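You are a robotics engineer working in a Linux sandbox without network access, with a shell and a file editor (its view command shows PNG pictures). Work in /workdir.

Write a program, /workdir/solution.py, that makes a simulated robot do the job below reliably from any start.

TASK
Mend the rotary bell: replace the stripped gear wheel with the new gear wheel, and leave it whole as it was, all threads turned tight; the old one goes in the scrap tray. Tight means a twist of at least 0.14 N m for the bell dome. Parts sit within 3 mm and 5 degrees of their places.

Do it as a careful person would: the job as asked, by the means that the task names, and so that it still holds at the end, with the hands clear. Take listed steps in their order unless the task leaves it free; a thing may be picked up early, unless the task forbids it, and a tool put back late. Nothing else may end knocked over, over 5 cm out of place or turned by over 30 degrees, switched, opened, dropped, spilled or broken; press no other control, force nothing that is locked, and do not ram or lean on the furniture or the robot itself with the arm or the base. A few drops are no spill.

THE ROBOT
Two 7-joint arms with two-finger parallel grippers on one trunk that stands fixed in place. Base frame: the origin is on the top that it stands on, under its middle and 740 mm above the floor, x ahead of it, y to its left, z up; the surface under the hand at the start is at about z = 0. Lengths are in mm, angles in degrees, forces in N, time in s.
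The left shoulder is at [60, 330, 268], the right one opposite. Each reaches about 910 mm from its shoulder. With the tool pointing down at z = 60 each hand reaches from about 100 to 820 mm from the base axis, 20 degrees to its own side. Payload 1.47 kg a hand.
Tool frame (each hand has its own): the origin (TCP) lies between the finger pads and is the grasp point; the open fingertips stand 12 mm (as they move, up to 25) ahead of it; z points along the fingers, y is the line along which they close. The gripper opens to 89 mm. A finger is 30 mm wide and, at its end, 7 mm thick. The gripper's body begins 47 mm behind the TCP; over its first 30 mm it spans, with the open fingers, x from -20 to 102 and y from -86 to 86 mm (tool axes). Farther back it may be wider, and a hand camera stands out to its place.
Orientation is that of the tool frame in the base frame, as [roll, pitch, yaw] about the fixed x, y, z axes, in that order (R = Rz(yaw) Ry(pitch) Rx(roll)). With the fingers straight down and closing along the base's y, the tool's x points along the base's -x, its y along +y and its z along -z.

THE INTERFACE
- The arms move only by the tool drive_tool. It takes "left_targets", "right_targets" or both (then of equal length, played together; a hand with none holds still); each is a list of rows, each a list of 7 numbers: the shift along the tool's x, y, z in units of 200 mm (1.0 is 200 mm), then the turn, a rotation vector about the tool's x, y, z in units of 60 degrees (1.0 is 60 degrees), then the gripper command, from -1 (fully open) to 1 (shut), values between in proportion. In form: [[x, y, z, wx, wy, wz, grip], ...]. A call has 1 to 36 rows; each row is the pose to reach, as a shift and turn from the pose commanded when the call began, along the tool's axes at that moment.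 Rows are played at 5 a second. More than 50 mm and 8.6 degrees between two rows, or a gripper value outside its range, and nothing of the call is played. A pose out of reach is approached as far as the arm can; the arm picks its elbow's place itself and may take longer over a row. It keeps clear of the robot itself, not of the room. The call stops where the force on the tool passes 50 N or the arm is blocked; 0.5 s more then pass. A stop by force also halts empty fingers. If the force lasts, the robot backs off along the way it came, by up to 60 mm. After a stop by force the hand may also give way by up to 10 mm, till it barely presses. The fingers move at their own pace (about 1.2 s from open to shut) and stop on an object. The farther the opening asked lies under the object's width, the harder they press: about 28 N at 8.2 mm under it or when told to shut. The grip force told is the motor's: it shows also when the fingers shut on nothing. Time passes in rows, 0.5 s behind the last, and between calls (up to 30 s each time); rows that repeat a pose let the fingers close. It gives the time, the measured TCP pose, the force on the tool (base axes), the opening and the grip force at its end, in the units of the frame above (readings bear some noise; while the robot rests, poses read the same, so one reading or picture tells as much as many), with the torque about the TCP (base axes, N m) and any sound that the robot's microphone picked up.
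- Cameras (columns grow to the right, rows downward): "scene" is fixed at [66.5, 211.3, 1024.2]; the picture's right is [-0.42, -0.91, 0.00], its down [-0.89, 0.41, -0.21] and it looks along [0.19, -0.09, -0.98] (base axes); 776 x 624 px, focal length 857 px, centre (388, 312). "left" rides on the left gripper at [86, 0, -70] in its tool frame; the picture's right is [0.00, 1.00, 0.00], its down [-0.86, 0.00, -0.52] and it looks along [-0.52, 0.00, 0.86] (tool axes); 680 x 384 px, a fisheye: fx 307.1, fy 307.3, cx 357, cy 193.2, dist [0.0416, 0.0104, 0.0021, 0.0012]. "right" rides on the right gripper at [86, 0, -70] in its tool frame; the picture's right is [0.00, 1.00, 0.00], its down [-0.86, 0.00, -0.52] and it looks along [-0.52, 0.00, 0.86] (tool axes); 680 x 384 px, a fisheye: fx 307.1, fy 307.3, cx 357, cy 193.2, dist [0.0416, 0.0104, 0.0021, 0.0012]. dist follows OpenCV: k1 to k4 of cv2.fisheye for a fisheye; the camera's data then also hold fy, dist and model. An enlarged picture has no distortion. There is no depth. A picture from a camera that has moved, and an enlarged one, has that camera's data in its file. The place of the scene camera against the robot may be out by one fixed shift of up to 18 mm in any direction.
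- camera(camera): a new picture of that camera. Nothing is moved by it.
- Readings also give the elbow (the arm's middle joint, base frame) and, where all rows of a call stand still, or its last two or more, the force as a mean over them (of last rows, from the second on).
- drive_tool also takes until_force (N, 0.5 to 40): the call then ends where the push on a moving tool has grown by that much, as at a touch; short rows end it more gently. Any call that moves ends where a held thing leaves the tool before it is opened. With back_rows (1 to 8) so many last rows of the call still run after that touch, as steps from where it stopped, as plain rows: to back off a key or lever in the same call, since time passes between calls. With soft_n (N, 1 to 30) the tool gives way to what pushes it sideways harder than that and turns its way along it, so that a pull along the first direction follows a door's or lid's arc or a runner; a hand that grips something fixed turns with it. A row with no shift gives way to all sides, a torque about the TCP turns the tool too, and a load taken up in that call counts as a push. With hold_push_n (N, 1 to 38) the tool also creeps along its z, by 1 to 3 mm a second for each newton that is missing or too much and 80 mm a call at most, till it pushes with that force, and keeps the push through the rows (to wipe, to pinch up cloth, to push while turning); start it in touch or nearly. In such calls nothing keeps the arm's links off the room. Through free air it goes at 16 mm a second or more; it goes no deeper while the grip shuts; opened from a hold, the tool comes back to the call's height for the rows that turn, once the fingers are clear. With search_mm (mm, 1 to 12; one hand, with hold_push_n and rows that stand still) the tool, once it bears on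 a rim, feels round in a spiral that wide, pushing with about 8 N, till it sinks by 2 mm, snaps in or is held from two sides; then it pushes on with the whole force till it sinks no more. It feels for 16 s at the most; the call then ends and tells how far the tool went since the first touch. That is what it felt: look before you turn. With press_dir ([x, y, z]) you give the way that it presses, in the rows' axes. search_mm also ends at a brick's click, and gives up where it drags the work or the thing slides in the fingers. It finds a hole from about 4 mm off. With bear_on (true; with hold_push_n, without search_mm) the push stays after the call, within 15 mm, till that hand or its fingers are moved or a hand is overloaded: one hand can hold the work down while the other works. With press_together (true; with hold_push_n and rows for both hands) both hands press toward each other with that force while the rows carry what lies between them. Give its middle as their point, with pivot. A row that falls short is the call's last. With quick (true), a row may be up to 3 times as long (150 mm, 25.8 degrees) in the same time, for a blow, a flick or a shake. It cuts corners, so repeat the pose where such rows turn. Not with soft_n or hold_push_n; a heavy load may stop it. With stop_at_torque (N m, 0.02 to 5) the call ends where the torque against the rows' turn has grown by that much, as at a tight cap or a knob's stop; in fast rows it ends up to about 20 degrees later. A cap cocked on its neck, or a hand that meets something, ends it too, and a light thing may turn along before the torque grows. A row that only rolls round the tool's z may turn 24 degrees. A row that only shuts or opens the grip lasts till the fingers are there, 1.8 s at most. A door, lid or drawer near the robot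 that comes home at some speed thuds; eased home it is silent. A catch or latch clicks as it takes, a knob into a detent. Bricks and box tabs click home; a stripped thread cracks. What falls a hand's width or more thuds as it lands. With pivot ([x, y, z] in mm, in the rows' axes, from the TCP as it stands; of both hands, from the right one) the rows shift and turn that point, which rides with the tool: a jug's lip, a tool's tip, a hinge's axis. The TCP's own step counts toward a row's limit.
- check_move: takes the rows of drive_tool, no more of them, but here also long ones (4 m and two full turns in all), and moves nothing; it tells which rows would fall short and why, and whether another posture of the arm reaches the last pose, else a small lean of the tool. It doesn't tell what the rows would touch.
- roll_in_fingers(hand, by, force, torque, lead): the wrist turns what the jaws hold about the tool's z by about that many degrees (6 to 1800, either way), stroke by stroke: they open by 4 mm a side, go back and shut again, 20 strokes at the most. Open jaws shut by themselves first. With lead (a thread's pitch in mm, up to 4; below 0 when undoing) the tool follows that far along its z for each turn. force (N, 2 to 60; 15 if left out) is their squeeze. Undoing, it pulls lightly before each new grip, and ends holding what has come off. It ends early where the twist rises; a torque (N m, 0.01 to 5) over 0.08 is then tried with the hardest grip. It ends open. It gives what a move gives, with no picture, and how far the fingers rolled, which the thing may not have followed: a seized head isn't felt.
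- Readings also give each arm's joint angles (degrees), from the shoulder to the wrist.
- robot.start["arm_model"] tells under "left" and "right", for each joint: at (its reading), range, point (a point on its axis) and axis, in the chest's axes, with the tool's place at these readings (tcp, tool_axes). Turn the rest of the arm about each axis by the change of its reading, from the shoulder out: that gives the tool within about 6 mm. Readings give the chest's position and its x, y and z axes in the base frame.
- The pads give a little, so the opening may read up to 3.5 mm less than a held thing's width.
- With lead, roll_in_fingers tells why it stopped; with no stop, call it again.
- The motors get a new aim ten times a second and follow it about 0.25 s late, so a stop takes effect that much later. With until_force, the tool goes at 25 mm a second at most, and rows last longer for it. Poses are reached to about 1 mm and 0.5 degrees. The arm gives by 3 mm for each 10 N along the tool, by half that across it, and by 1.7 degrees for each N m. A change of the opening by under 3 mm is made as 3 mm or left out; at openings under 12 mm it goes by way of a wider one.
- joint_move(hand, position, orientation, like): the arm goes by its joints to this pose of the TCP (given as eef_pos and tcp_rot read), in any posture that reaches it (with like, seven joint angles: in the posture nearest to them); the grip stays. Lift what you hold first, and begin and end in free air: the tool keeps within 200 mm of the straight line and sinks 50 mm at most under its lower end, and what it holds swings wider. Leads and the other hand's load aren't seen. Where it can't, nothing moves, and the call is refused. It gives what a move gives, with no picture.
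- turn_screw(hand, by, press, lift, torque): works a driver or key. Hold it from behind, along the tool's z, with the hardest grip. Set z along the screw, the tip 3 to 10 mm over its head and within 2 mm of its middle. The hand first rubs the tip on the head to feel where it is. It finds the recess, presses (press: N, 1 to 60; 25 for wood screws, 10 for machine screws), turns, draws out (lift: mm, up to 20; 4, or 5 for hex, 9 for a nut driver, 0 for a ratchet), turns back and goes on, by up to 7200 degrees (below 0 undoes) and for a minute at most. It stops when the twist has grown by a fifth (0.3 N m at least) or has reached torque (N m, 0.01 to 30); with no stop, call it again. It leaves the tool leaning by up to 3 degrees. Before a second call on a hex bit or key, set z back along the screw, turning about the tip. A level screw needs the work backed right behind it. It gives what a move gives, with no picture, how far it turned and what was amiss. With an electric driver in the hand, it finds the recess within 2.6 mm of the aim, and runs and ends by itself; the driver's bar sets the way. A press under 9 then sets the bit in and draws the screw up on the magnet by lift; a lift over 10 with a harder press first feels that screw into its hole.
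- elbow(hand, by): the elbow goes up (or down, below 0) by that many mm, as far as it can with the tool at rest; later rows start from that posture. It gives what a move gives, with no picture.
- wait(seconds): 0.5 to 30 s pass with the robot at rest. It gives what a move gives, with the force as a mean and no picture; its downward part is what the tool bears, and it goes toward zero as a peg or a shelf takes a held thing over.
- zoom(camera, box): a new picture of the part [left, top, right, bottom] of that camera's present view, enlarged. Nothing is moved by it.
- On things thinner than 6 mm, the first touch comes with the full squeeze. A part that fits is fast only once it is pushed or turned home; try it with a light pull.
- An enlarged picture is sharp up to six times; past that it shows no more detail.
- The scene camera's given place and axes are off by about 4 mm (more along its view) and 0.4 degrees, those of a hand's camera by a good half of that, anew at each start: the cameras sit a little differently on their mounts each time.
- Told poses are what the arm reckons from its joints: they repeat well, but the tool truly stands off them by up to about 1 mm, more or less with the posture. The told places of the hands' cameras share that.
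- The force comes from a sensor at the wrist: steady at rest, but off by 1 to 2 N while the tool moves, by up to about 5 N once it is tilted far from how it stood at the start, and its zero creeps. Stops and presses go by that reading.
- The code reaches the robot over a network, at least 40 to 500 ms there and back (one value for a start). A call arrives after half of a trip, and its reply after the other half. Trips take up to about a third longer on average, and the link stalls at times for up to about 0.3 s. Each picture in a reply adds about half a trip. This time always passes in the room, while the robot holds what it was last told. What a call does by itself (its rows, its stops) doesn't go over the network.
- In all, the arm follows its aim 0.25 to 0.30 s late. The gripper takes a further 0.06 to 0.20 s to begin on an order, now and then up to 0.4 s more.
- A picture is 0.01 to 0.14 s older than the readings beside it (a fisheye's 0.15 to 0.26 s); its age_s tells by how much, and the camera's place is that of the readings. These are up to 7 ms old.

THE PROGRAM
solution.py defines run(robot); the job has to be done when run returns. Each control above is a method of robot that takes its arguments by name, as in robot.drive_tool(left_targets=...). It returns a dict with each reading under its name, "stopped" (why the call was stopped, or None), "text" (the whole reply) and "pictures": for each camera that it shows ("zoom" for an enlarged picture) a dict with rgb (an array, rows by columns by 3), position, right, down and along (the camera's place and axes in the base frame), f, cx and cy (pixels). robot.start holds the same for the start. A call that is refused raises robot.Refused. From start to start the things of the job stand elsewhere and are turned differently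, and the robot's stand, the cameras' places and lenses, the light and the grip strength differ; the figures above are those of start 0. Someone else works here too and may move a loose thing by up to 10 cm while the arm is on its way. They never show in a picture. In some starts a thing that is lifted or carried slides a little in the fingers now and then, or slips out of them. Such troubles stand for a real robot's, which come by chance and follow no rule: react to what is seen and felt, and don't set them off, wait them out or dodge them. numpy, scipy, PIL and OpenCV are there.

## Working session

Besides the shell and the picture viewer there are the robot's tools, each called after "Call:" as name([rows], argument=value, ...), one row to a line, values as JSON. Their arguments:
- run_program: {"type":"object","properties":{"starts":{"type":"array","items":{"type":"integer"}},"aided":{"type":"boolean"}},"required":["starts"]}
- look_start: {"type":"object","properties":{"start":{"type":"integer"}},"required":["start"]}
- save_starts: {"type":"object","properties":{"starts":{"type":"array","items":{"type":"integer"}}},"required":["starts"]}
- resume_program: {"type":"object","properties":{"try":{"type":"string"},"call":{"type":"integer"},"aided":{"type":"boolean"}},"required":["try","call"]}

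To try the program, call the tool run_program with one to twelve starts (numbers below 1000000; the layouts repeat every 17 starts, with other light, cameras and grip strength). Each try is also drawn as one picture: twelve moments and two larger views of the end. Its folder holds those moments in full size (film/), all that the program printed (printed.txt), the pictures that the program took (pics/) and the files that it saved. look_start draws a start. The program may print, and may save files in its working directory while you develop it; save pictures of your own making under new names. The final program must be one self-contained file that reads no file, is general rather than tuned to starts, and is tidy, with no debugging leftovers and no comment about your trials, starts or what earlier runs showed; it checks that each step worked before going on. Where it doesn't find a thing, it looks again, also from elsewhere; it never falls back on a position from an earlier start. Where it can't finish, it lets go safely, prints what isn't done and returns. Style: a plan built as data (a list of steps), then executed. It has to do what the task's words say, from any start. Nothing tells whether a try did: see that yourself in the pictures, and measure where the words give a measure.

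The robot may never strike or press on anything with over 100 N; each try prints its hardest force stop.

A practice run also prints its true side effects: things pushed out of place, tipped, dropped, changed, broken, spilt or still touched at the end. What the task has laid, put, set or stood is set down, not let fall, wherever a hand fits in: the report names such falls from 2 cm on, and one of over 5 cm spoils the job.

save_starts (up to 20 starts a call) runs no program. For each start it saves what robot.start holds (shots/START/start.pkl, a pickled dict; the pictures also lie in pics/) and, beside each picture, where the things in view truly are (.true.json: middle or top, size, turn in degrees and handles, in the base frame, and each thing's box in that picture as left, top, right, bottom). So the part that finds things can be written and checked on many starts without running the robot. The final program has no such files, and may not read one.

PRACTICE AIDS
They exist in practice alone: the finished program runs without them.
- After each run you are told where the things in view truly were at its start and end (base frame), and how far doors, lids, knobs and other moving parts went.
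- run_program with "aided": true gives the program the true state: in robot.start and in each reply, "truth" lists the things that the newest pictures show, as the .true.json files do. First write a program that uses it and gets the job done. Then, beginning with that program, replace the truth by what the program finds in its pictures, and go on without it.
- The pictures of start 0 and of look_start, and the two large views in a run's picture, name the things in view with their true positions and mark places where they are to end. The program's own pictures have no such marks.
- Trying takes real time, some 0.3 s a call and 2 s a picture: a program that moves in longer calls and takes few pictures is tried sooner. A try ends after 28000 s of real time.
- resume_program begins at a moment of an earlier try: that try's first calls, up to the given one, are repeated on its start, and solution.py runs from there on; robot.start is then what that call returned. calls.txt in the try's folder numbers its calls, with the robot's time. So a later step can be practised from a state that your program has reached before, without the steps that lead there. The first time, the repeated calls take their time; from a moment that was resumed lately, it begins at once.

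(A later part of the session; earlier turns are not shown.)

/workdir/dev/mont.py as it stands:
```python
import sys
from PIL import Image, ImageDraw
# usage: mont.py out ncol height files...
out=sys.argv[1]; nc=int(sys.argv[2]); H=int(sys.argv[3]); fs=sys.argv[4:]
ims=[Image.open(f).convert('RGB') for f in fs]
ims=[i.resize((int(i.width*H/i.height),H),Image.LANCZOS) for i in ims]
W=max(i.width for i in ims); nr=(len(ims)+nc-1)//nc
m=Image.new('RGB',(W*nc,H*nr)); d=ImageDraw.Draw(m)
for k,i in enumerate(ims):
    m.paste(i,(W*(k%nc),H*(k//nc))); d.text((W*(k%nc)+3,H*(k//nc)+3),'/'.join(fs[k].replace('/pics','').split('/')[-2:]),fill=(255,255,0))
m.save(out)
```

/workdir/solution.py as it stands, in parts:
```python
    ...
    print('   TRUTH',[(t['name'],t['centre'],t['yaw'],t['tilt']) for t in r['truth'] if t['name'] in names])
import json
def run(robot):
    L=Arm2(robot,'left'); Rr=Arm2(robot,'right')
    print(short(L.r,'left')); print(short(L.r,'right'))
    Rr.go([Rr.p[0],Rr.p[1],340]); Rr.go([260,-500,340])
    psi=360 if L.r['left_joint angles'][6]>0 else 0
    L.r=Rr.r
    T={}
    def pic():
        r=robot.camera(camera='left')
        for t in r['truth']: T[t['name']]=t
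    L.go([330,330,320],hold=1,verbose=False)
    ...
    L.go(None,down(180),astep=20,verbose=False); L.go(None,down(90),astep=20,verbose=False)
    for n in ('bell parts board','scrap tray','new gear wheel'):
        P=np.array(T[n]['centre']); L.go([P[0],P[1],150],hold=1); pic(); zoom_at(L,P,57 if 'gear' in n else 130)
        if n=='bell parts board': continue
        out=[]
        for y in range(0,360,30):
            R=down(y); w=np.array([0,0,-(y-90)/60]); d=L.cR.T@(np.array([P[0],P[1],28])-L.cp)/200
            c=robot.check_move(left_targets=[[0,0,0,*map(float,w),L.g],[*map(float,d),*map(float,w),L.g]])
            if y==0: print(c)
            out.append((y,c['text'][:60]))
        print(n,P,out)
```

```bash
cd /workdir; cut -c1-900 runs/018_start3/printed.txt; ls runs/018_start3 runs/018_start3/pics; python3 dev/mont.py /tmp/m.png 3 384 runs/018_start3/pics/*_left.png
```

```text
t=0.0 pos=[342.8, 189.6, 368.8] rot=[180.0, 0.1, 180.0] F=[0.0, 0.0, 0.0] T=[0.0, 0.0, 0.0] op=88.8 gf=0.1 j=[54.1, -33.3, -19.1, 121.9, -10.4, 89.7, -142.0]
t=0.0 pos=[362.2, -148.2, 330.7] rot=[180.0, 0.0, -179.9] F=[0.0, 0.0, 0.0] T=[0.0, 0.0, 0.0] op=88.8 gf=0.1 j=[62.4, -27.5, -24.4, 123.5, -11.1, 82.0, -138.0]
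go [ 362.2 -148.2  340. ] t=0.8 pos=[362.2, -148.7, 340.1] rot=[180.0, 0.0, -179.9] F=[0.2, 0.0, 0.1] T=[0.01, 0.03, 0.0] op=88.8 gf=0.1 j=[62.4, -27.4, -24.2, 122.0, -10.9, 83.5, -138.2]
go [ 260. -500.  340.] t=4.1 pos=[260.9, -499.7, 340.7] rot=[180.0, 0.0, -179.9] F=[-0.1, -0.1, -0.1] T=[0.01, -0.01, 0.0] op=88.8 gf=0.0 j=[48.3, -74.7, -37.3, 128.6, -40.4, 115.9, -163.5]
go [290. 330. 320.] t=9.8 pos=[290.2, 329.9, 320.1] rot=[-179.9, 0.0, -90.0] F=[0.2, 0.0, 0.1] T=[0.0, 0.02, 0.0] op=88.8 gf=0.1 j=[18.6, -51.3, -11.2, 141.0, -8.8, 89.7, -78.4]
go [290. 130. 320.] t=11.6 pos=[289.9, 129.3, 320.0] rot=[180.0, 0.0, -90.1] F=[0.3, 0.2, -0.1] T=[-0.03, 0.05, -0.01] op=88.8 gf=0.1 j=[26.9, -34.8, 10.4, 132.4, 6.0, 82.0, -55.4]
go [290. -70. 320.] t=13.4 pos=[289.3, -70.4, 320.2] rot=[180.0, 0.0, -90.1] F=[0.0, 0.1, 0.2] T=[-0.02, 0.0, 0.0] op=88.8 gf=0.1 j=[30.8, -4.1, 28.2, 105.8, 2.0, 77.8, -31.5]
go [268.  70. 150.] t=16.4 pos=[267.6, 70.0, 150.2] rot=[180.0, -0.1, -90.1] F=[0.2, 0.0, 0.2] T=[-0.01, 0.03, -0.01] op=88.8 gf=0.0 j=[30.3, -22.0, 21.0, 151.0, 10.1, 50.1, -46.8]
zoom [266, 99, 446, 279] (680, 680, 3) 1099.8 343.8 356.3 [ 0.0017  0.5157 -0.8567]
go [268.  70. 150.] t=18.2 pos=[267.9, 70.0, 149.8] rot=[179.8, 0.1, 0.2] F=[0.2, 0.0, 0.2] T=[0.0, 0.03, 0.0] op=88.8 gf=0.1 j=[15.2, -25.1, 35.7, 150.6, 18.6, 51.6, 36.6]
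zoom [266, 99, 446, 279] (680, 680, 3) 1099.8 343.8 356.3 [-0.5183 -0.0033 -0.8552]
go [268.  70. 150.] t=20.0 pos=[268.4, 70.1, 150.6] rot=[179.9, 0.0, 89.9] F=[0.2, 0.0, 0.1] T=[0.0, 0.03, -0.01] op=88.8 gf=0.1 j=[-2.6, -33.2, 52.4, 149.5, 31.3, 56.5, 116.2]
zoom [266, 99, 446, 279] (680, 680, 3) 1099.8 343.8 356.3 [-4.000e-04 -5.176e-01 -8.556e-01]
go [338. 240. 150.] t=25.0 pos=[338.1, 240.5, 150.0] rot=[-179.9, -0.2, -90.1] F=[0.2, 0.0, 0.0] T=[0.0, 0.02, 0.0] op=88.8 gf=0.0 j=[17.3, -30.1, 0.5, 158.4, 0.5, 51.6, -72.7]
zoom [227, 15, 487, 275] (680, 680, 3) 682.6 339.9 474.6 [ 0.0038  0.5148 -0.8573]
go [ 328. -100.  150.] t=27.7 pos=[327.5, -100.1, 150.4] rot=[180.0, 0.1, -90.0] F=[0.1, 0.1, 0.1] T=[-0.01, 0.01, 0.0] op=88.8 gf=0.0 j=[34.4, 13.1, 25.1, 115.5, -7.0, 52.9, -26.9]
zoom [226, 16, 486, 276] (680, 680, 3) 683.5 342.8 472.2 [ 0.0014  0.5173 -0.8558]
{'stopped': None, 'text': 'every row is in reach', 'every row is in reach': '', 'truth': [{'name': 'new gear wheel', 'centre': [103.0, -21.0, 6.0], 'size': [20.0, 20.0, 11.0], 'yaw': 50.0, 'tilt': 0, 'foot_top_z': [0.0, 11.0]}, {'name': 'bell dome', 'centre': [268.0, 70.0, 74.0], 'size': [58.0, 58.0, 28.0], 'yaw': -90.0, 'tilt': 0, 'foot_top_z': [60.0, 88.0]}, {'name': 'bell scrap', 'top': [328.0, -100.0, 4.0], 'size': [104.0, 74.0], 'yaw': -90.0}, {'name': 'scrap tray', 'centre': [328.0, -100.0, 13.0], 'size': [110.0, 80.0, 26.0], 'yaw': -90.0, 'tilt': 0, 'foot_top_z': [0.0, 26.0]}, {'name': 'blue plug', 'centre': [337.0, -238.0, 6.0], 'size': [12.0, 12.0, 46.0], 'yaw': 90.0, 'tilt': 90, 'foot_top_z': [0.0, 12.0]}, {'name': 'thumb lever', 'centre': [246.0, 86.0, 56.0], 'moves': 'turns', 'axis': [0.0, 0.0, -1.0], 'pivot': [258.0, 79.0, 56.0], 'now': -0.0, 'shut_open': [0.0, 24.0]}, {'nam
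scrap tray [ 328. -100.   13.] [(0, 'every row is in reach'), (30, 'every row is in reach'), (60, 'every row is in reach'), (90, 'every row is in reach'), (120, 'every row is in reach'), (150, 'every row is in reach'), (180, 'every row is in reach'), (210, 'every row is in reach'), (240, 'every row is in reach'), (270, 'every row is in reach'), (300, 'every row is in reach'), (330, 'every row is in reach')]
go [103. -21. 150.] t=30.5 pos=[102.1, -20.3, 149.9] rot=[-179.9, 0.0, -90.0] F=[0.3, -0.1, -0.1] T=[0.02, 0.04, -0.01] op=88.8 gf=0.0 j=[47.0, -19.9, 35.6, 147.2, 14.9, 50.2, -18.7]
zoom [299, 85, 413, 199] (680, 680, 3) 1747.5 345.7 645.9 [ 0.0021  0.5169 -0.8561]
{'stopped': None, 'text': "left hand would fall short: row 2 (row 2: the arm would meet the robot's body; short by 74.0 mm and 0.0 degrees; no clear posture reaches the last pose from here; it does with the tool turned by [-11.0, 11.0, 0.0] degrees about the base axes)", 'left hand would fall short': "row 2 (row 2: the arm would meet the robot's body; short by 74.0 mm and 0.0 degrees; no clear posture reaches the last pose from here; it does with the tool turned by [-11.0, 11.0, 0.0] degrees about the base axes)", 'truth': [{'name': 'new gear wheel', 'centre': [103.0, -21.0, 6.0], 'size': [20.0, 20.0, 11.0], 'yaw': 50.0, 'tilt': 0, 'foot_top_z': [0.0, 11.0]}, {'name': 'bell dome', 'centre': [268.0, 70.0, 74.0], 'size': [58.0, 58.0, 28.0], 'yaw': -90.0, 'tilt': 0, 'foot_top_z': [60.0, 88.0]}, {'name': 'bell scrap', 'top': [328.0, -100.0, 4.0], 'size': [104.0, 74.0], 'yaw': -90.0}, {'name'
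new gear wheel [103. -21.   6.] [(0, 'left hand would fall short: row 2 (row 2: the arm would meet'), (30, 'every row is in reach'), (60, 'left hand would fall short: row 2 (row 2: the arm would meet'), (90, 'left hand would fall short: row 2 (row 2: the arm would meet'), (120, 'every row is in reach'), (150, 'every row is in reach'), (180, 'every row is in reach'), (210, 'every row is in reach'), (240, 'left hand would fall short: row 2 (row 2: the arm would meet'), (270, 'left hand would fall short: row 2 (row 2: the arm would meet'), (300, 'every row is in reach'), (330, 'left hand would fall short: row 2 (row 2: joint 2, 7 at its ')]
runs/018_start3:
calls.txt
film
film.png
pics
printed.txt
solution.py
truth.json

runs/018_start3/pics:
000_left.json
000_left.png
000_right.json
000_right.png
000_scene.json
000_scene.png
007_left.json
007_left.png
010_left.json
010_left.png
012_left.json
012_left.png
013_scene.json
013_scene.png
016_zoom.json
016_zoom.png
018_zoom.json
018_zoom.png
021_zoom.json
021_zoom.png
025_left.json
025_left.png
027_zoom.json
027_zoom.png
029_left.json
029_left.png
030_zoom.json
030_zoom.png
045_left.json
045_left.png
046_zoom.json
046_zoom.png
```

View /tmp/m.png

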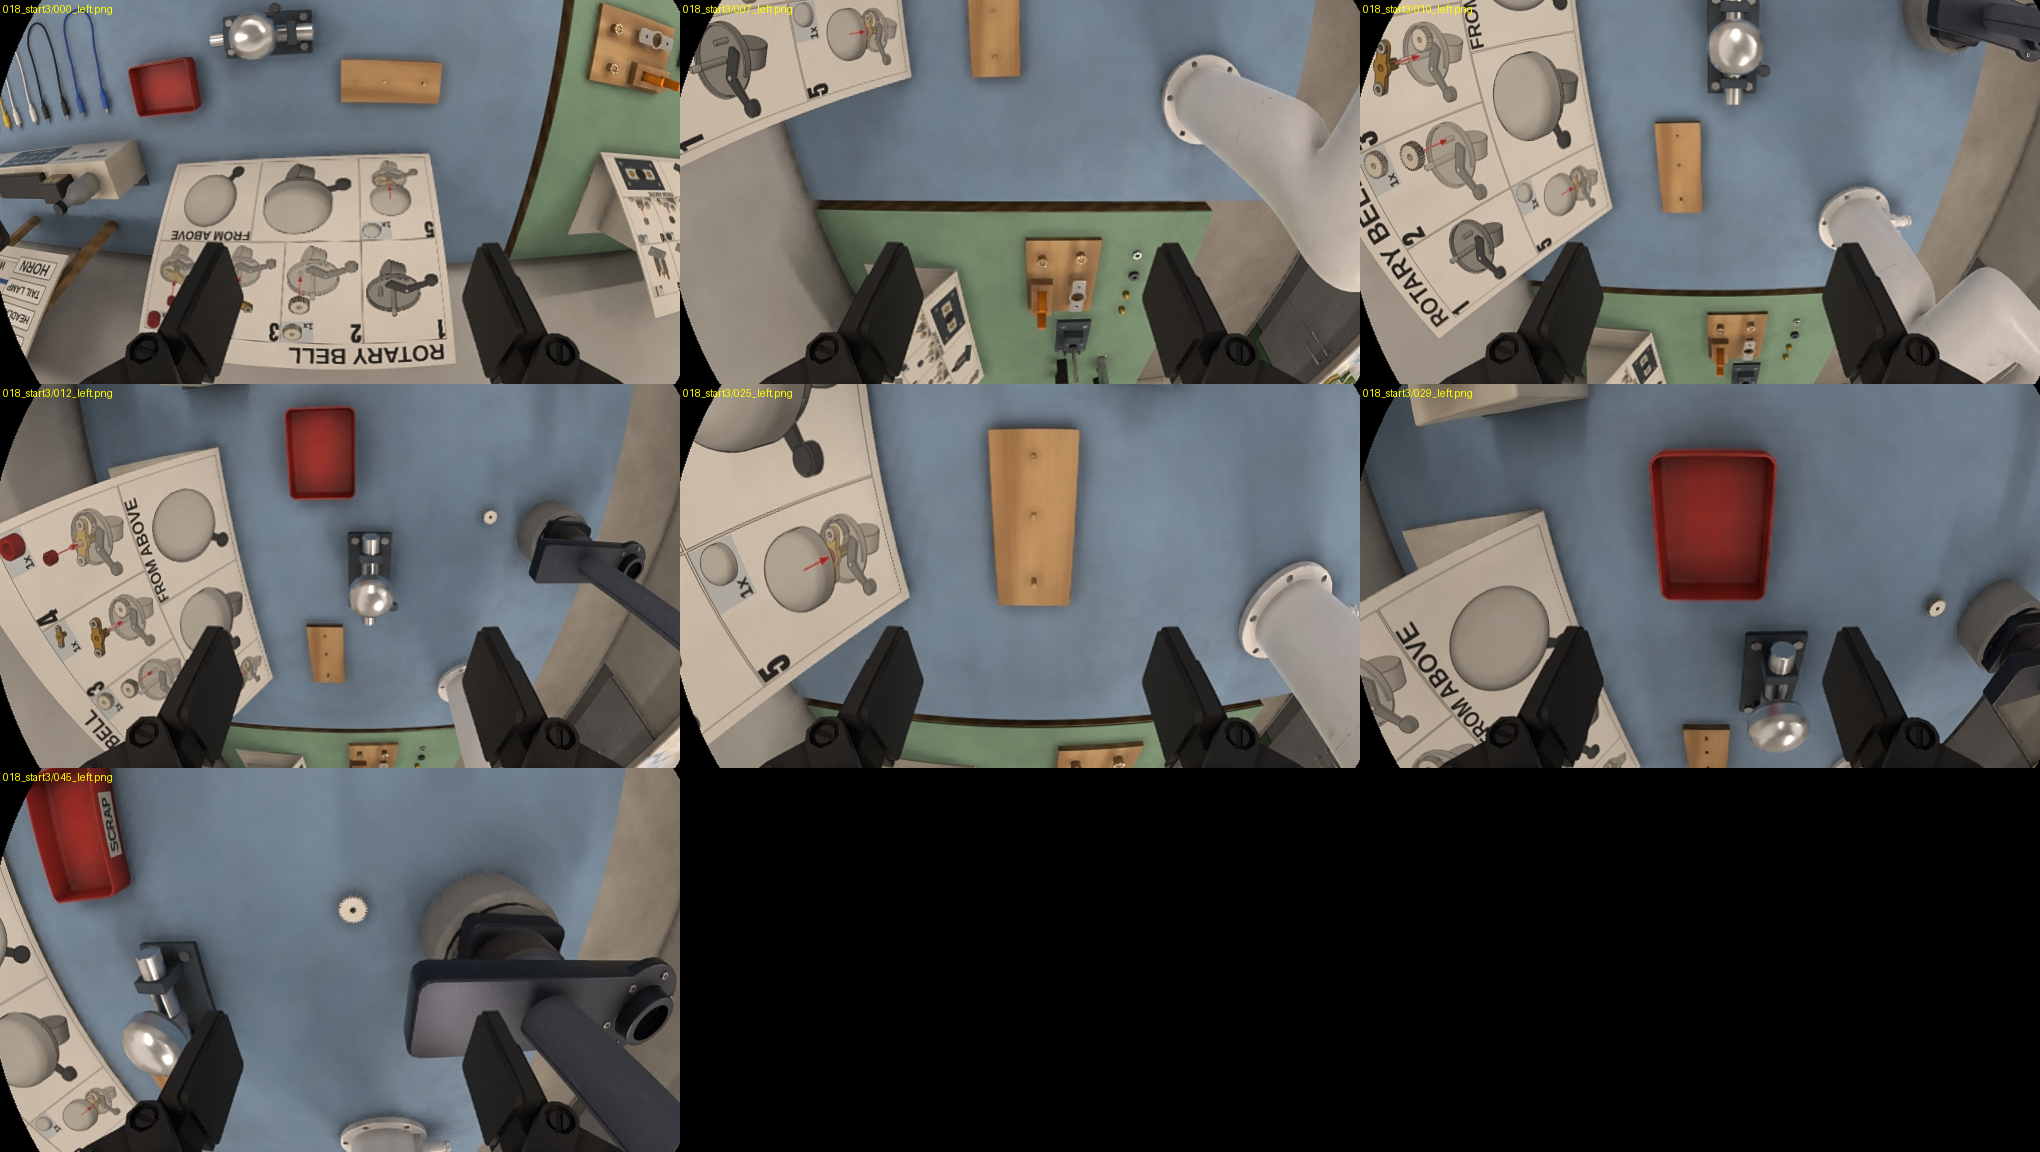

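```bash
cd /workdir; python3 - <<'E'
s=open('solution.py').read()
s=s.replace("import json\n","import json,sys\n").replace("def run(robot):\n","def run(robot):\n    sys.stdout=open('log.txt','w',buffering=1)\n").replace("            if y==0: print(c)\n","").replace("out.append((y,c['text'][:60]))","out.append(y) if 'every row' in c['text'] else None")
open('solution.py','w').write(s)
E
```

```text
(no output)
```

Call:
run_program(starts=[17,19,21,22,23,24,25,26], aided=true)

```text
start 17: the program ran to its end; ended at 32 s after 53 calls; force stops 0; side effects: none; picture: runs/019_start17/film.png
truly, at the start (base frame, mm): new gear wheel middle [189.0, 12.0, 6.0], turned -35.0 degrees; bell dome middle [318.0, 120.0, 74.0], turned -90.0 degrees; bell scrap top [278.0, -78.0, 4.0], turned 83.0 degrees; thumb lever middle [296.0, 136.0, 56.0], turned to -0.0 degrees (shut 0.0, open 24.0); scrap tray middle [278.0, -78.0, 13.0], turned 83.0 degrees; blue plug middle [387.0, -188.0, 6.0], turned 90.0 degrees; bell parts board middle [388.0, 290.0, 10.0], turned -90.0 degrees; blue lead middle [288.0, -220.0, 3.0]; blue plug middle [387.0, -252.0, 6.0], turned 90.0 degrees; bell leaflet middle [584.0, 202.0, 133.0], turned -100.0 degrees; black plug middle [387.0, -298.0, 6.0], turned 90.0 degrees; black lead middle [288.0, -330.0, 3.0]
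truly, at the end (base frame, mm): new gear wheel middle [189.0, 12.0, 6.0], turned -35.0 degrees; bell dome middle [318.0, 120.0, 74.0], turned -90.0 degrees; bell scrap top [278.0, -78.0, 4.0], turned 83.0 degrees; thumb lever middle [296.0, 136.0, 56.0], turned to -0.0 degrees (shut 0.0, open 24.0); scrap tray middle [278.0, -78.0, 13.0], turned 83.0 degrees; blue lead middle [288.0, -220.0, 3.0]; blue plug middle [387.0, -188.0, 6.0], turned 90.0 degrees; blue plug middle [387.0, -252.0, 6.0], turned 90.0 degrees; white plug middle [387.0, -407.0, 6.0], turned 90.0 degrees; bell parts board middle [388.0, 290.0, 10.0], turned -90.0 degrees; black lead middle [288.0, -330.0, 3.0]; black plug middle [387.0, -362.0, 6.0], turned 90.0 degrees; black plug middle [387.0, -298.0, 6.0], turned 90.0 degrees; bell leaflet middle [584.0, 202.0, 133.0], turned -100.0 degrees
truly, parts that move: thumb lever turns from 0 (shut) to 24 (open) degrees: -0 at the start, -0 to -0 on the way, -0 at the end

start 19: the program ran to its end; ended at 41 s after 53 calls; force stops 0; side effects: none; picture: runs/019_start19/film.png
truly, at the start (base frame, mm): new gear wheel middle [184.0, 115.0, 6.0], turned -156.0 degrees; bell dome middle [318.0, 170.0, 74.0], turned -90.0 degrees; bell scrap top [205.0, 33.0, 4.0], turned 166.0 degrees; thumb lever middle [296.0, 186.0, 56.0], turned to -0.0 degrees (shut 0.0, open 24.0); bell parts board middle [388.0, 340.0, 10.0], turned -90.0 degrees; scrap tray middle [205.0, 33.0, 13.0], turned 166.0 degrees; bell leaflet middle [577.0, 280.0, 133.0], turned -81.0 degrees; blue plug middle [387.0, -138.0, 6.0], turned 90.0 degrees; blue lead middle [288.0, -170.0, 3.0]; blue plug middle [387.0, -202.0, 6.0], turned 90.0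 degrees; black plug middle [387.0, -248.0, 6.0], turned 90.0 degrees
truly, at the end (base frame, mm): new gear wheel middle [184.0, 115.0, 6.0], turned -156.0 degrees; bell dome middle [318.0, 170.0, 74.0], turned -90.0 degrees; bell scrap top [205.0, 33.0, 4.0], turned 166.0 degrees; thumb lever middle [296.0, 186.0, 56.0], turned to -0.0 degrees (shut 0.0, open 24.0); scrap tray middle [205.0, 33.0, 13.0], turned 166.0 degrees; blue lead middle [288.0, -170.0, 3.0]; bell parts board middle [388.0, 340.0, 10.0], turned -90.0 degrees; blue plug middle [387.0, -138.0, 6.0], turned 90.0 degrees; white plug middle [387.0, -357.0, 6.0], turned 90.0 degrees; black lead middle [287.0, -280.0, 3.0]; blue plug middle [387.0, -202.0, 6.0], turned 90.0 degrees; black plug middle [387.0, -312.0, 6.0], turned 90.0 degrees; bell leaflet middle [577.0, 280.0, 133.0], turned -81.0 degrees; black plug middle [387.0, -248.0, 6.0], turned 90.0 degrees
truly, parts that move: thumb lever turns from 0 (shut) to 24 (open) degrees: -0 at the start, -0 to -0 on the way, -0 at the end

start 21: the program ran to its end; ended at 39 s after 53 calls; force stops 0; side effects: none; picture: runs/019_start21/film.png
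truly, at the start (base frame, mm): new gear wheel middle [224.0, 12.0, 6.0], turned -27.0 degrees; bell dome middle [318.0, 20.0, 74.0], turned -90.0 degrees; bell scrap top [393.0, -22.0, 4.0], turned -85.0 degrees; thumb lever middle [296.0, 36.0, 56.0], turned to -0.0 degrees (shut 0.0, open 24.0); scrap tray middle [393.0, -22.0, 13.0], turned -85.0 degrees; bell parts board middle [388.0, 190.0, 10.0], turned -90.0 degrees; bell leaflet middle [577.0, 124.0, 133.0], turned -92.0 degrees; blue plug middle [387.0, -288.0, 6.0], turned 90.0 degrees; blue lead middle [288.0, -320.0, 3.0]; blue plug middle [387.0, -352.0, 6.0], turned 90.0 degrees; black plug middle [387.0, -398.0, 6.0], turned 90.0 degrees
truly, at the end (base frame, mm): new gear wheel middle [224.0, 12.0, 6.0], turned -27.0 degrees; bell dome middle [318.0, 20.0, 74.0], turned -90.0 degrees; bell scrap top [393.0, -22.0, 4.0], turned -85.0 degrees; thumb lever middle [296.0, 36.0, 56.0], turned to -0.0 degrees (shut 0.0, open 24.0); scrap tray middle [393.0, -22.0, 13.0], turned -85.0 degrees; bell parts board middle [388.0, 190.0, 10.0], turned -90.0 degrees; black lead middle [288.0, -430.0, 3.0]; white plug middle [387.0, -507.0, 6.0], turned 90.0 degrees; black plug middle [387.0, -462.0, 6.0], turned 90.0 degrees; bell leaflet middle [577.0, 124.0, 133.0], turned -92.0 degrees; blue lead middle [288.0, -320.0, 3.0]; blue plug middle [387.0, -288.0, 6.0], turned 90.0 degrees; black plug middle [387.0, -398.0, 6.0], turned 90.0 degrees; blue plug middle [387.0, -352.0, 6.0], turned 90.0 degrees
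truly, parts that move: thumb lever turns from 0 (shut) to 24 (open) degrees: -0 at the start, -0 to -0 on the way, -0 at the end

start 22: the program ran to its end; ended at 37 s after 53 calls; force stops 0; side effects: none; picture: runs/019_start22/film.png
truly, at the start (base frame, mm): new gear wheel middle [340.0, -18.0, 6.0], turned 114.0 degrees; bell dome middle [268.0, 70.0, 74.0], turned -90.0 degrees; bell scrap top [213.0, -90.0, 4.0], turned 144.0 degrees; bell leaflet middle [546.0, 28.0, 133.0], turned -93.0 degrees; bell parts board middle [338.0, 240.0, 10.0], turned -90.0 degrees; thumb lever middle [246.0, 86.0, 56.0], turned to -0.0 degrees (shut 0.0, open 24.0); blue plug middle [337.0, -238.0, 6.0], turned 90.0 degrees; scrap tray middle [213.0, -90.0, 13.0], turned 144.0 degrees; blue plug middle [337.0, -302.0, 6.0], turned 90.0 degrees; blue lead middle [238.0, -270.0, 3.0]; black plug middle [337.0, -348.0, 6.0], turned 90.0 degrees; black plug middle [337.0, -412.0, 6.0], turned 90.0 degrees; black lead middle [237.0, -380.0, 3.0]
truly, at the end (base frame, mm): new gear wheel middle [340.0, -18.0, 6.0], turned 114.0 degrees; bell dome middle [268.0, 70.0, 74.0], turned -90.0 degrees; bell scrap top [213.0, -90.0, 4.0], turned 144.0 degrees; thumb lever middle [246.0, 86.0, 56.0], turned to -0.0 degrees (shut 0.0, open 24.0); scrap tray middle [213.0, -90.0, 13.0], turned 144.0 degrees; bell leaflet middle [546.0, 28.0, 133.0], turned -93.0 degrees; blue plug middle [337.0, -238.0, 6.0], turned 90.0 degrees; bell parts board middle [338.0, 240.0, 10.0], turned -90.0 degrees; blue lead middle [238.0, -270.0, 3.0]; blue plug middle [337.0, -302.0, 6.0], turned 90.0 degrees; white plug middle [337.0, -457.0, 6.0], turned 90.0 degrees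; black plug middle [337.0, -412.0, 6.0], turned 90.0 degrees; black lead middle [237.0, -380.0, 3.0]; black plug middle [337.0, -348.0, 6.0], turned 90.0 degrees
truly, parts that move: thumb lever turns from 0 (shut) to 24 (open) degrees: -0 at the start, -0 to -0 on the way, -0 at the end

start 23: the program ran to its end; ended at 53 s after 54 calls; force stops 0; side effects: none; picture: runs/019_start23/film.png
truly, at the start (base frame, mm): new gear wheel middle [265.0, -40.0, 6.0], turned 26.0 degrees; bell dome middle [268.0, 170.0, 74.0], turned -90.0 degrees; bell scrap top [145.0, -14.0, 4.0], turned -96.0 degrees; thumb lever middle [246.0, 186.0, 56.0], turned to -0.0 degrees (shut 0.0, open 24.0); bell leaflet middle [554.0, 225.0, 133.0], turned -88.0 degrees; blue plug middle [337.0, -138.0, 6.0], turned 90.0 degrees; bell parts board middle [338.0, 340.0, 10.0], turned -90.0 degrees; blue plug middle [337.0, -202.0, 6.0], turned 90.0 degrees; blue lead middle [238.0, -170.0, 3.0]; scrap tray middle [145.0, -14.0, 13.0], turned -96.0 degrees; pedal ball race middle [278.0, 700.0, 23.0], turned -90.0 degrees
truly, at the end (base frame, mm): new gear wheel middle [265.0, -40.0, 6.0], turned 26.0 degrees; bell dome middle [268.0, 170.0, 74.0], turned -90.0 degrees; bell scrap top [145.0, -14.0, 4.0], turned -96.0 degrees; blue plug middle [337.0, -138.0, 6.0], turned 90.0 degrees; scrap tray middle [145.0, -14.0, 13.0], turned -96.0 degrees; blue lead middle [238.0, -170.0, 3.0]; blue plug middle [337.0, -202.0, 6.0], turned 90.0 degrees; thumb lever middle [246.0, 186.0, 56.0], turned to -0.0 degrees (shut 0.0, open 24.0); black plug middle [337.0, -248.0, 6.0], turned 90.0 degrees; black lead middle [238.0, -280.0, 3.0]; black plug middle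 [337.0, -312.0, 6.0], turned 90.0 degrees; white plug middle [337.0, -357.0, 6.0], turned 90.0 degrees; bell leaflet middle [554.0, 225.0, 133.0], turned -88.0 degrees; bell parts board middle [338.0, 340.0, 10.0], turned -90.0 degrees
truly, parts that move: thumb lever turns from 0 (shut) to 24 (open) degrees: -0 at the start, -0 to -0 on the way, -0 at the end

start 24: the program ran to its end; ended at 42 s after 53 calls; force stops 0; side effects: none; picture: runs/019_start24/film.png
truly, at the start (base frame, mm): new gear wheel middle [376.0, -73.0, 6.0], turned 9.0 degrees; bell dome middle [318.0, 20.0, 74.0], turned -90.0 degrees; bell scrap top [187.0, -157.0, 4.0], turned 50.0 degrees; thumb lever middle [296.0, 36.0, 56.0], turned to -0.0 degrees (shut 0.0, open 24.0); bell leaflet middle [550.0, 69.0, 133.0], turned -93.0 degrees; bell parts board middle [388.0, 190.0, 10.0], turned -90.0 degrees; blue plug middle [387.0, -288.0, 6.0], turned 90.0 degrees; blue lead middle [288.0, -320.0, 3.0]; scrap tray middle [187.0, -157.0, 13.0], turned 50.0 degrees; blue plug middle [387.0, -352.0, 6.0], turned 90.0 degrees; black plug middle [387.0, -398.0, 6.0], turned 90.0 degrees; black lead middle [287.0, -430.0, 3.0]
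truly, at the end (base frame, mm): new gear wheel middle [376.0, -73.0, 6.0], turned 9.0 degrees; bell dome middle [318.0, 20.0, 74.0], turned -90.0 degrees; bell scrap top [187.0, -157.0, 4.0], turned 50.0 degrees; thumb lever middle [296.0, 36.0, 56.0], turned to -0.0 degrees (shut 0.0, open 24.0); bell leaflet middle [550.0, 69.0, 133.0], turned -93.0 degrees; scrap tray middle [187.0, -157.0, 13.0], turned 50.0 degrees; blue plug middle [387.0, -288.0, 6.0], turned 90.0 degrees; bell parts board middle [388.0, 190.0, 10.0], turned -90.0 degrees; blue lead middle [288.0, -320.0, 3.0]; blue plug middle [387.0, -352.0, 6.0], turned 90.0 degrees; black lead middle [287.0, -430.0, 3.0]; black plug middle [387.0, -398.0, 6.0], turned 90.0 degrees; white plug middle [387.0, -507.0, 6.0], turned 90.0 degrees; black plug middle [387.0, -462.0, 6.0], turned 90.0 degrees
truly, parts that move: thumb lever turns from 0 (shut) to 24 (open) degrees: -0 at the start, -0 to -0 on the way, -0 at the end

start 25: the program ran to its end; ended at 46 s after 53 calls; force stops 0; side effects: none; picture: runs/019_start25/film.png
truly, at the start (base frame, mm): new gear wheel middle [218.0, 23.0, 6.0], turned 6.0 degrees; bell dome middle [318.0, 120.0, 74.0], turned -90.0 degrees; bell scrap top [261.0, -98.0, 4.0], turned -61.0 degrees; scrap tray middle [261.0, -98.0, 13.0], turned -61.0 degrees; thumb lever middle [296.0, 136.0, 56.0], turned to -0.0 degrees (shut 0.0, open 24.0); blue plug middle [387.0, -188.0, 6.0], turned 90.0 degrees; bell leaflet middle [576.0, 208.0, 133.0], turned -96.0 degrees; bell parts board middle [388.0, 290.0, 10.0], turned -90.0 degrees; blue plug middle [387.0, -252.0, 6.0], turned 90.0 degrees; blue lead middle [288.0, -220.0,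 3.0]; black plug middle [387.0, -298.0, 6.0], turned 90.0 degrees; black lead middle [288.0, -330.0, 3.0]; black plug middle [387.0, -362.0, 6.0], turned 90.0 degrees
truly, at the end (base frame, mm): new gear wheel middle [218.0, 23.0, 6.0], turned 6.0 degrees; bell dome middle [318.0, 120.0, 74.0], turned -90.0 degrees; bell scrap top [261.0, -98.0, 4.0], turned -61.0 degrees; thumb lever middle [296.0, 136.0, 56.0], turned to -0.0 degrees (shut 0.0, open 24.0); scrap tray middle [261.0, -98.0, 13.0], turned -61.0 degrees; blue lead middle [288.0, -220.0, 3.0]; blue plug middle [387.0, -188.0, 6.0], turned 90.0 degrees; bell parts board middle [388.0, 290.0, 10.0], turned -90.0 degrees; blue plug middle [387.0, -252.0, 6.0], turned 90.0 degrees; white plug middle [387.0, -407.0, 6.0], turned 90.0 degrees; black lead middle [288.0, -330.0, 3.0]; black plug middle [387.0, -362.0, 6.0], turned 90.0 degrees; black plug middle [387.0, -298.0, 6.0], turned 90.0 degrees; bell leaflet middle [576.0, 208.0, 133.0], turned -96.0 degrees
truly, parts that move: thumb lever turns from 0 (shut) to 24 (open) degrees: -0 at the start, -0 to -0 on the way, -0 at the end

start 26: the program ran to its end; ended at 30 s after 53 calls; force stops 0; side effects: none; picture: runs/019_start26/film.png
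truly, at the start (base frame, mm): new gear wheel middle [330.0, -8.0, 6.0], turned 180.0 degrees; bell dome middle [318.0, 120.0, 74.0], turned -90.0 degrees; bell scrap top [409.0, 97.0, 4.0], turned 92.0 degrees; thumb lever middle [296.0, 136.0, 56.0], turned to -0.0 degrees (shut 0.0, open 24.0); bell parts board middle [388.0, 290.0, 10.0], turned -90.0 degrees; scrap tray middle [409.0, 97.0, 13.0], turned 92.0 degrees; bell leaflet middle [613.0, 100.0, 133.0], turned -89.0 degrees; blue plug middle [387.0, -188.0, 6.0], turned 90.0 degrees
truly, at the end (base frame, mm): new gear wheel middle [330.0, -8.0, 6.0], turned 180.0 degrees; bell dome middle [318.0, 120.0, 74.0], turned -90.0 degrees; bell scrap top [409.0, 97.0, 4.0], turned 92.0 degrees; thumb lever middle [296.0, 136.0, 56.0], turned to -0.0 degrees (shut 0.0, open 24.0); scrap tray middle [409.0, 97.0, 13.0], turned 92.0 degrees; blue plug middle [387.0, -188.0, 6.0], turned 90.0 degrees; blue lead middle [288.0, -220.0, 3.0]; blue plug middle [387.0, -252.0, 6.0], turned 90.0 degrees; bell leaflet middle [613.0, 100.0, 133.0], turned -89.0 degrees; black plug middle [387.0, -298.0, 6.0], turned 90.0 degrees; bell parts board middle [388.0, 290.0, 10.0], turned -90.0 degrees; black lead middle [287.0, -330.0, 3.0]; white plug middle [387.0, -407.0, 6.0], turned 90.0 degrees; black plug middle [387.0, -362.0, 6.0], turned 90.0 degrees
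truly, parts that move: thumb lever turns from 0 (shut) to 24 (open) degrees: -0 at the start, -0 to -0 on the way, -0 at the end
```

```bash
cd /workdir; ls runs; grep -h "^new gear\|^scrap\|reach" runs/0*/log.txt | cut -c1-200
```

```text
002_start1
003_start1
004_start1
005_start1
006_start1
007_start0
008_start1
009_start1
010_start1
011_start1
012_start1
013_start1
014_start1
015_start1
016_start1
017_start1
018_start3
019_start17
019_start19
019_start21
019_start22
019_start23
019_start24
019_start25
019_start26
scrap tray [278. -78.  13.] [0, 30, 60, 90, 120, 150, 180, 210, 240, 270, 300, 330]
new gear wheel [189.  12.   6.] [0, 30, 60, 90, 120, 150, 180, 210, 240, 270, 300, 330]
scrap tray [205.  33.  13.] [0, 30, 60, 90, 120, 150, 180, 210, 240, 270, 300, 330]
new gear wheel [184. 115.   6.] [0, 30, 60, 90, 120, 150, 180, 210, 240, 270, 300]
scrap tray [393. -22.  13.] [0, 30, 60, 90, 120, 150, 180, 210, 240, 270, 300, 330]
new gear wheel [224.  12.   6.] [0, 30, 60, 90, 120, 150, 180, 210, 240, 270, 300, 330]
scrap tray [213. -90.  13.] [0, 30, 60, 90, 120, 150, 180, 210, 240, 270, 300]
new gear wheel [340. -18.   6.] [0, 30, 60, 90, 120, 150, 180, 210, 240, 270, 300, 330]
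scrap tray [145. -14.  13.] [0, 30, 60, 90, 120, 150, 180, 210, 240, 270, 300, 330]
new gear wheel [265. -40.   6.] [0, 30, 60, 90, 120, 150, 180, 210, 240, 270, 300, 330]
scrap tray [ 187. -157.   13.] [0, 30, 60, 90, 120, 150, 180, 210, 240, 270, 300]
new gear wheel [376. -73.   6.] [0, 30, 60, 90, 120, 150, 180, 210, 240, 270, 300, 330]
scrap tray [261. -98.  13.] [0, 30, 60, 90, 120, 150, 180, 210, 240, 270, 300]
new gear wheel [218.  23.   6.] [0, 30, 60, 90, 120, 150, 180, 210, 240, 270, 300, 330]
scrap tray [409.  97.  13.] [0, 30, 60, 90, 120, 150, 180, 210, 240, 270, 300, 330]
new gear wheel [330.  -8.   6.] [0, 30, 60, 90, 120, 150, 180, 210, 240, 270, 300, 330]
```

```bash
cd /workdir; f=""; for d in runs/018_start3 runs/019*; do z=($(ls $d/pics/*_zoom.png)); f="$f ${z[0]} ${z[1]} ${z[3]} ${z[5]}"; done; python3 dev/mont.py /tmp/m.png 8 250 $f
```

```text
(no output)
```

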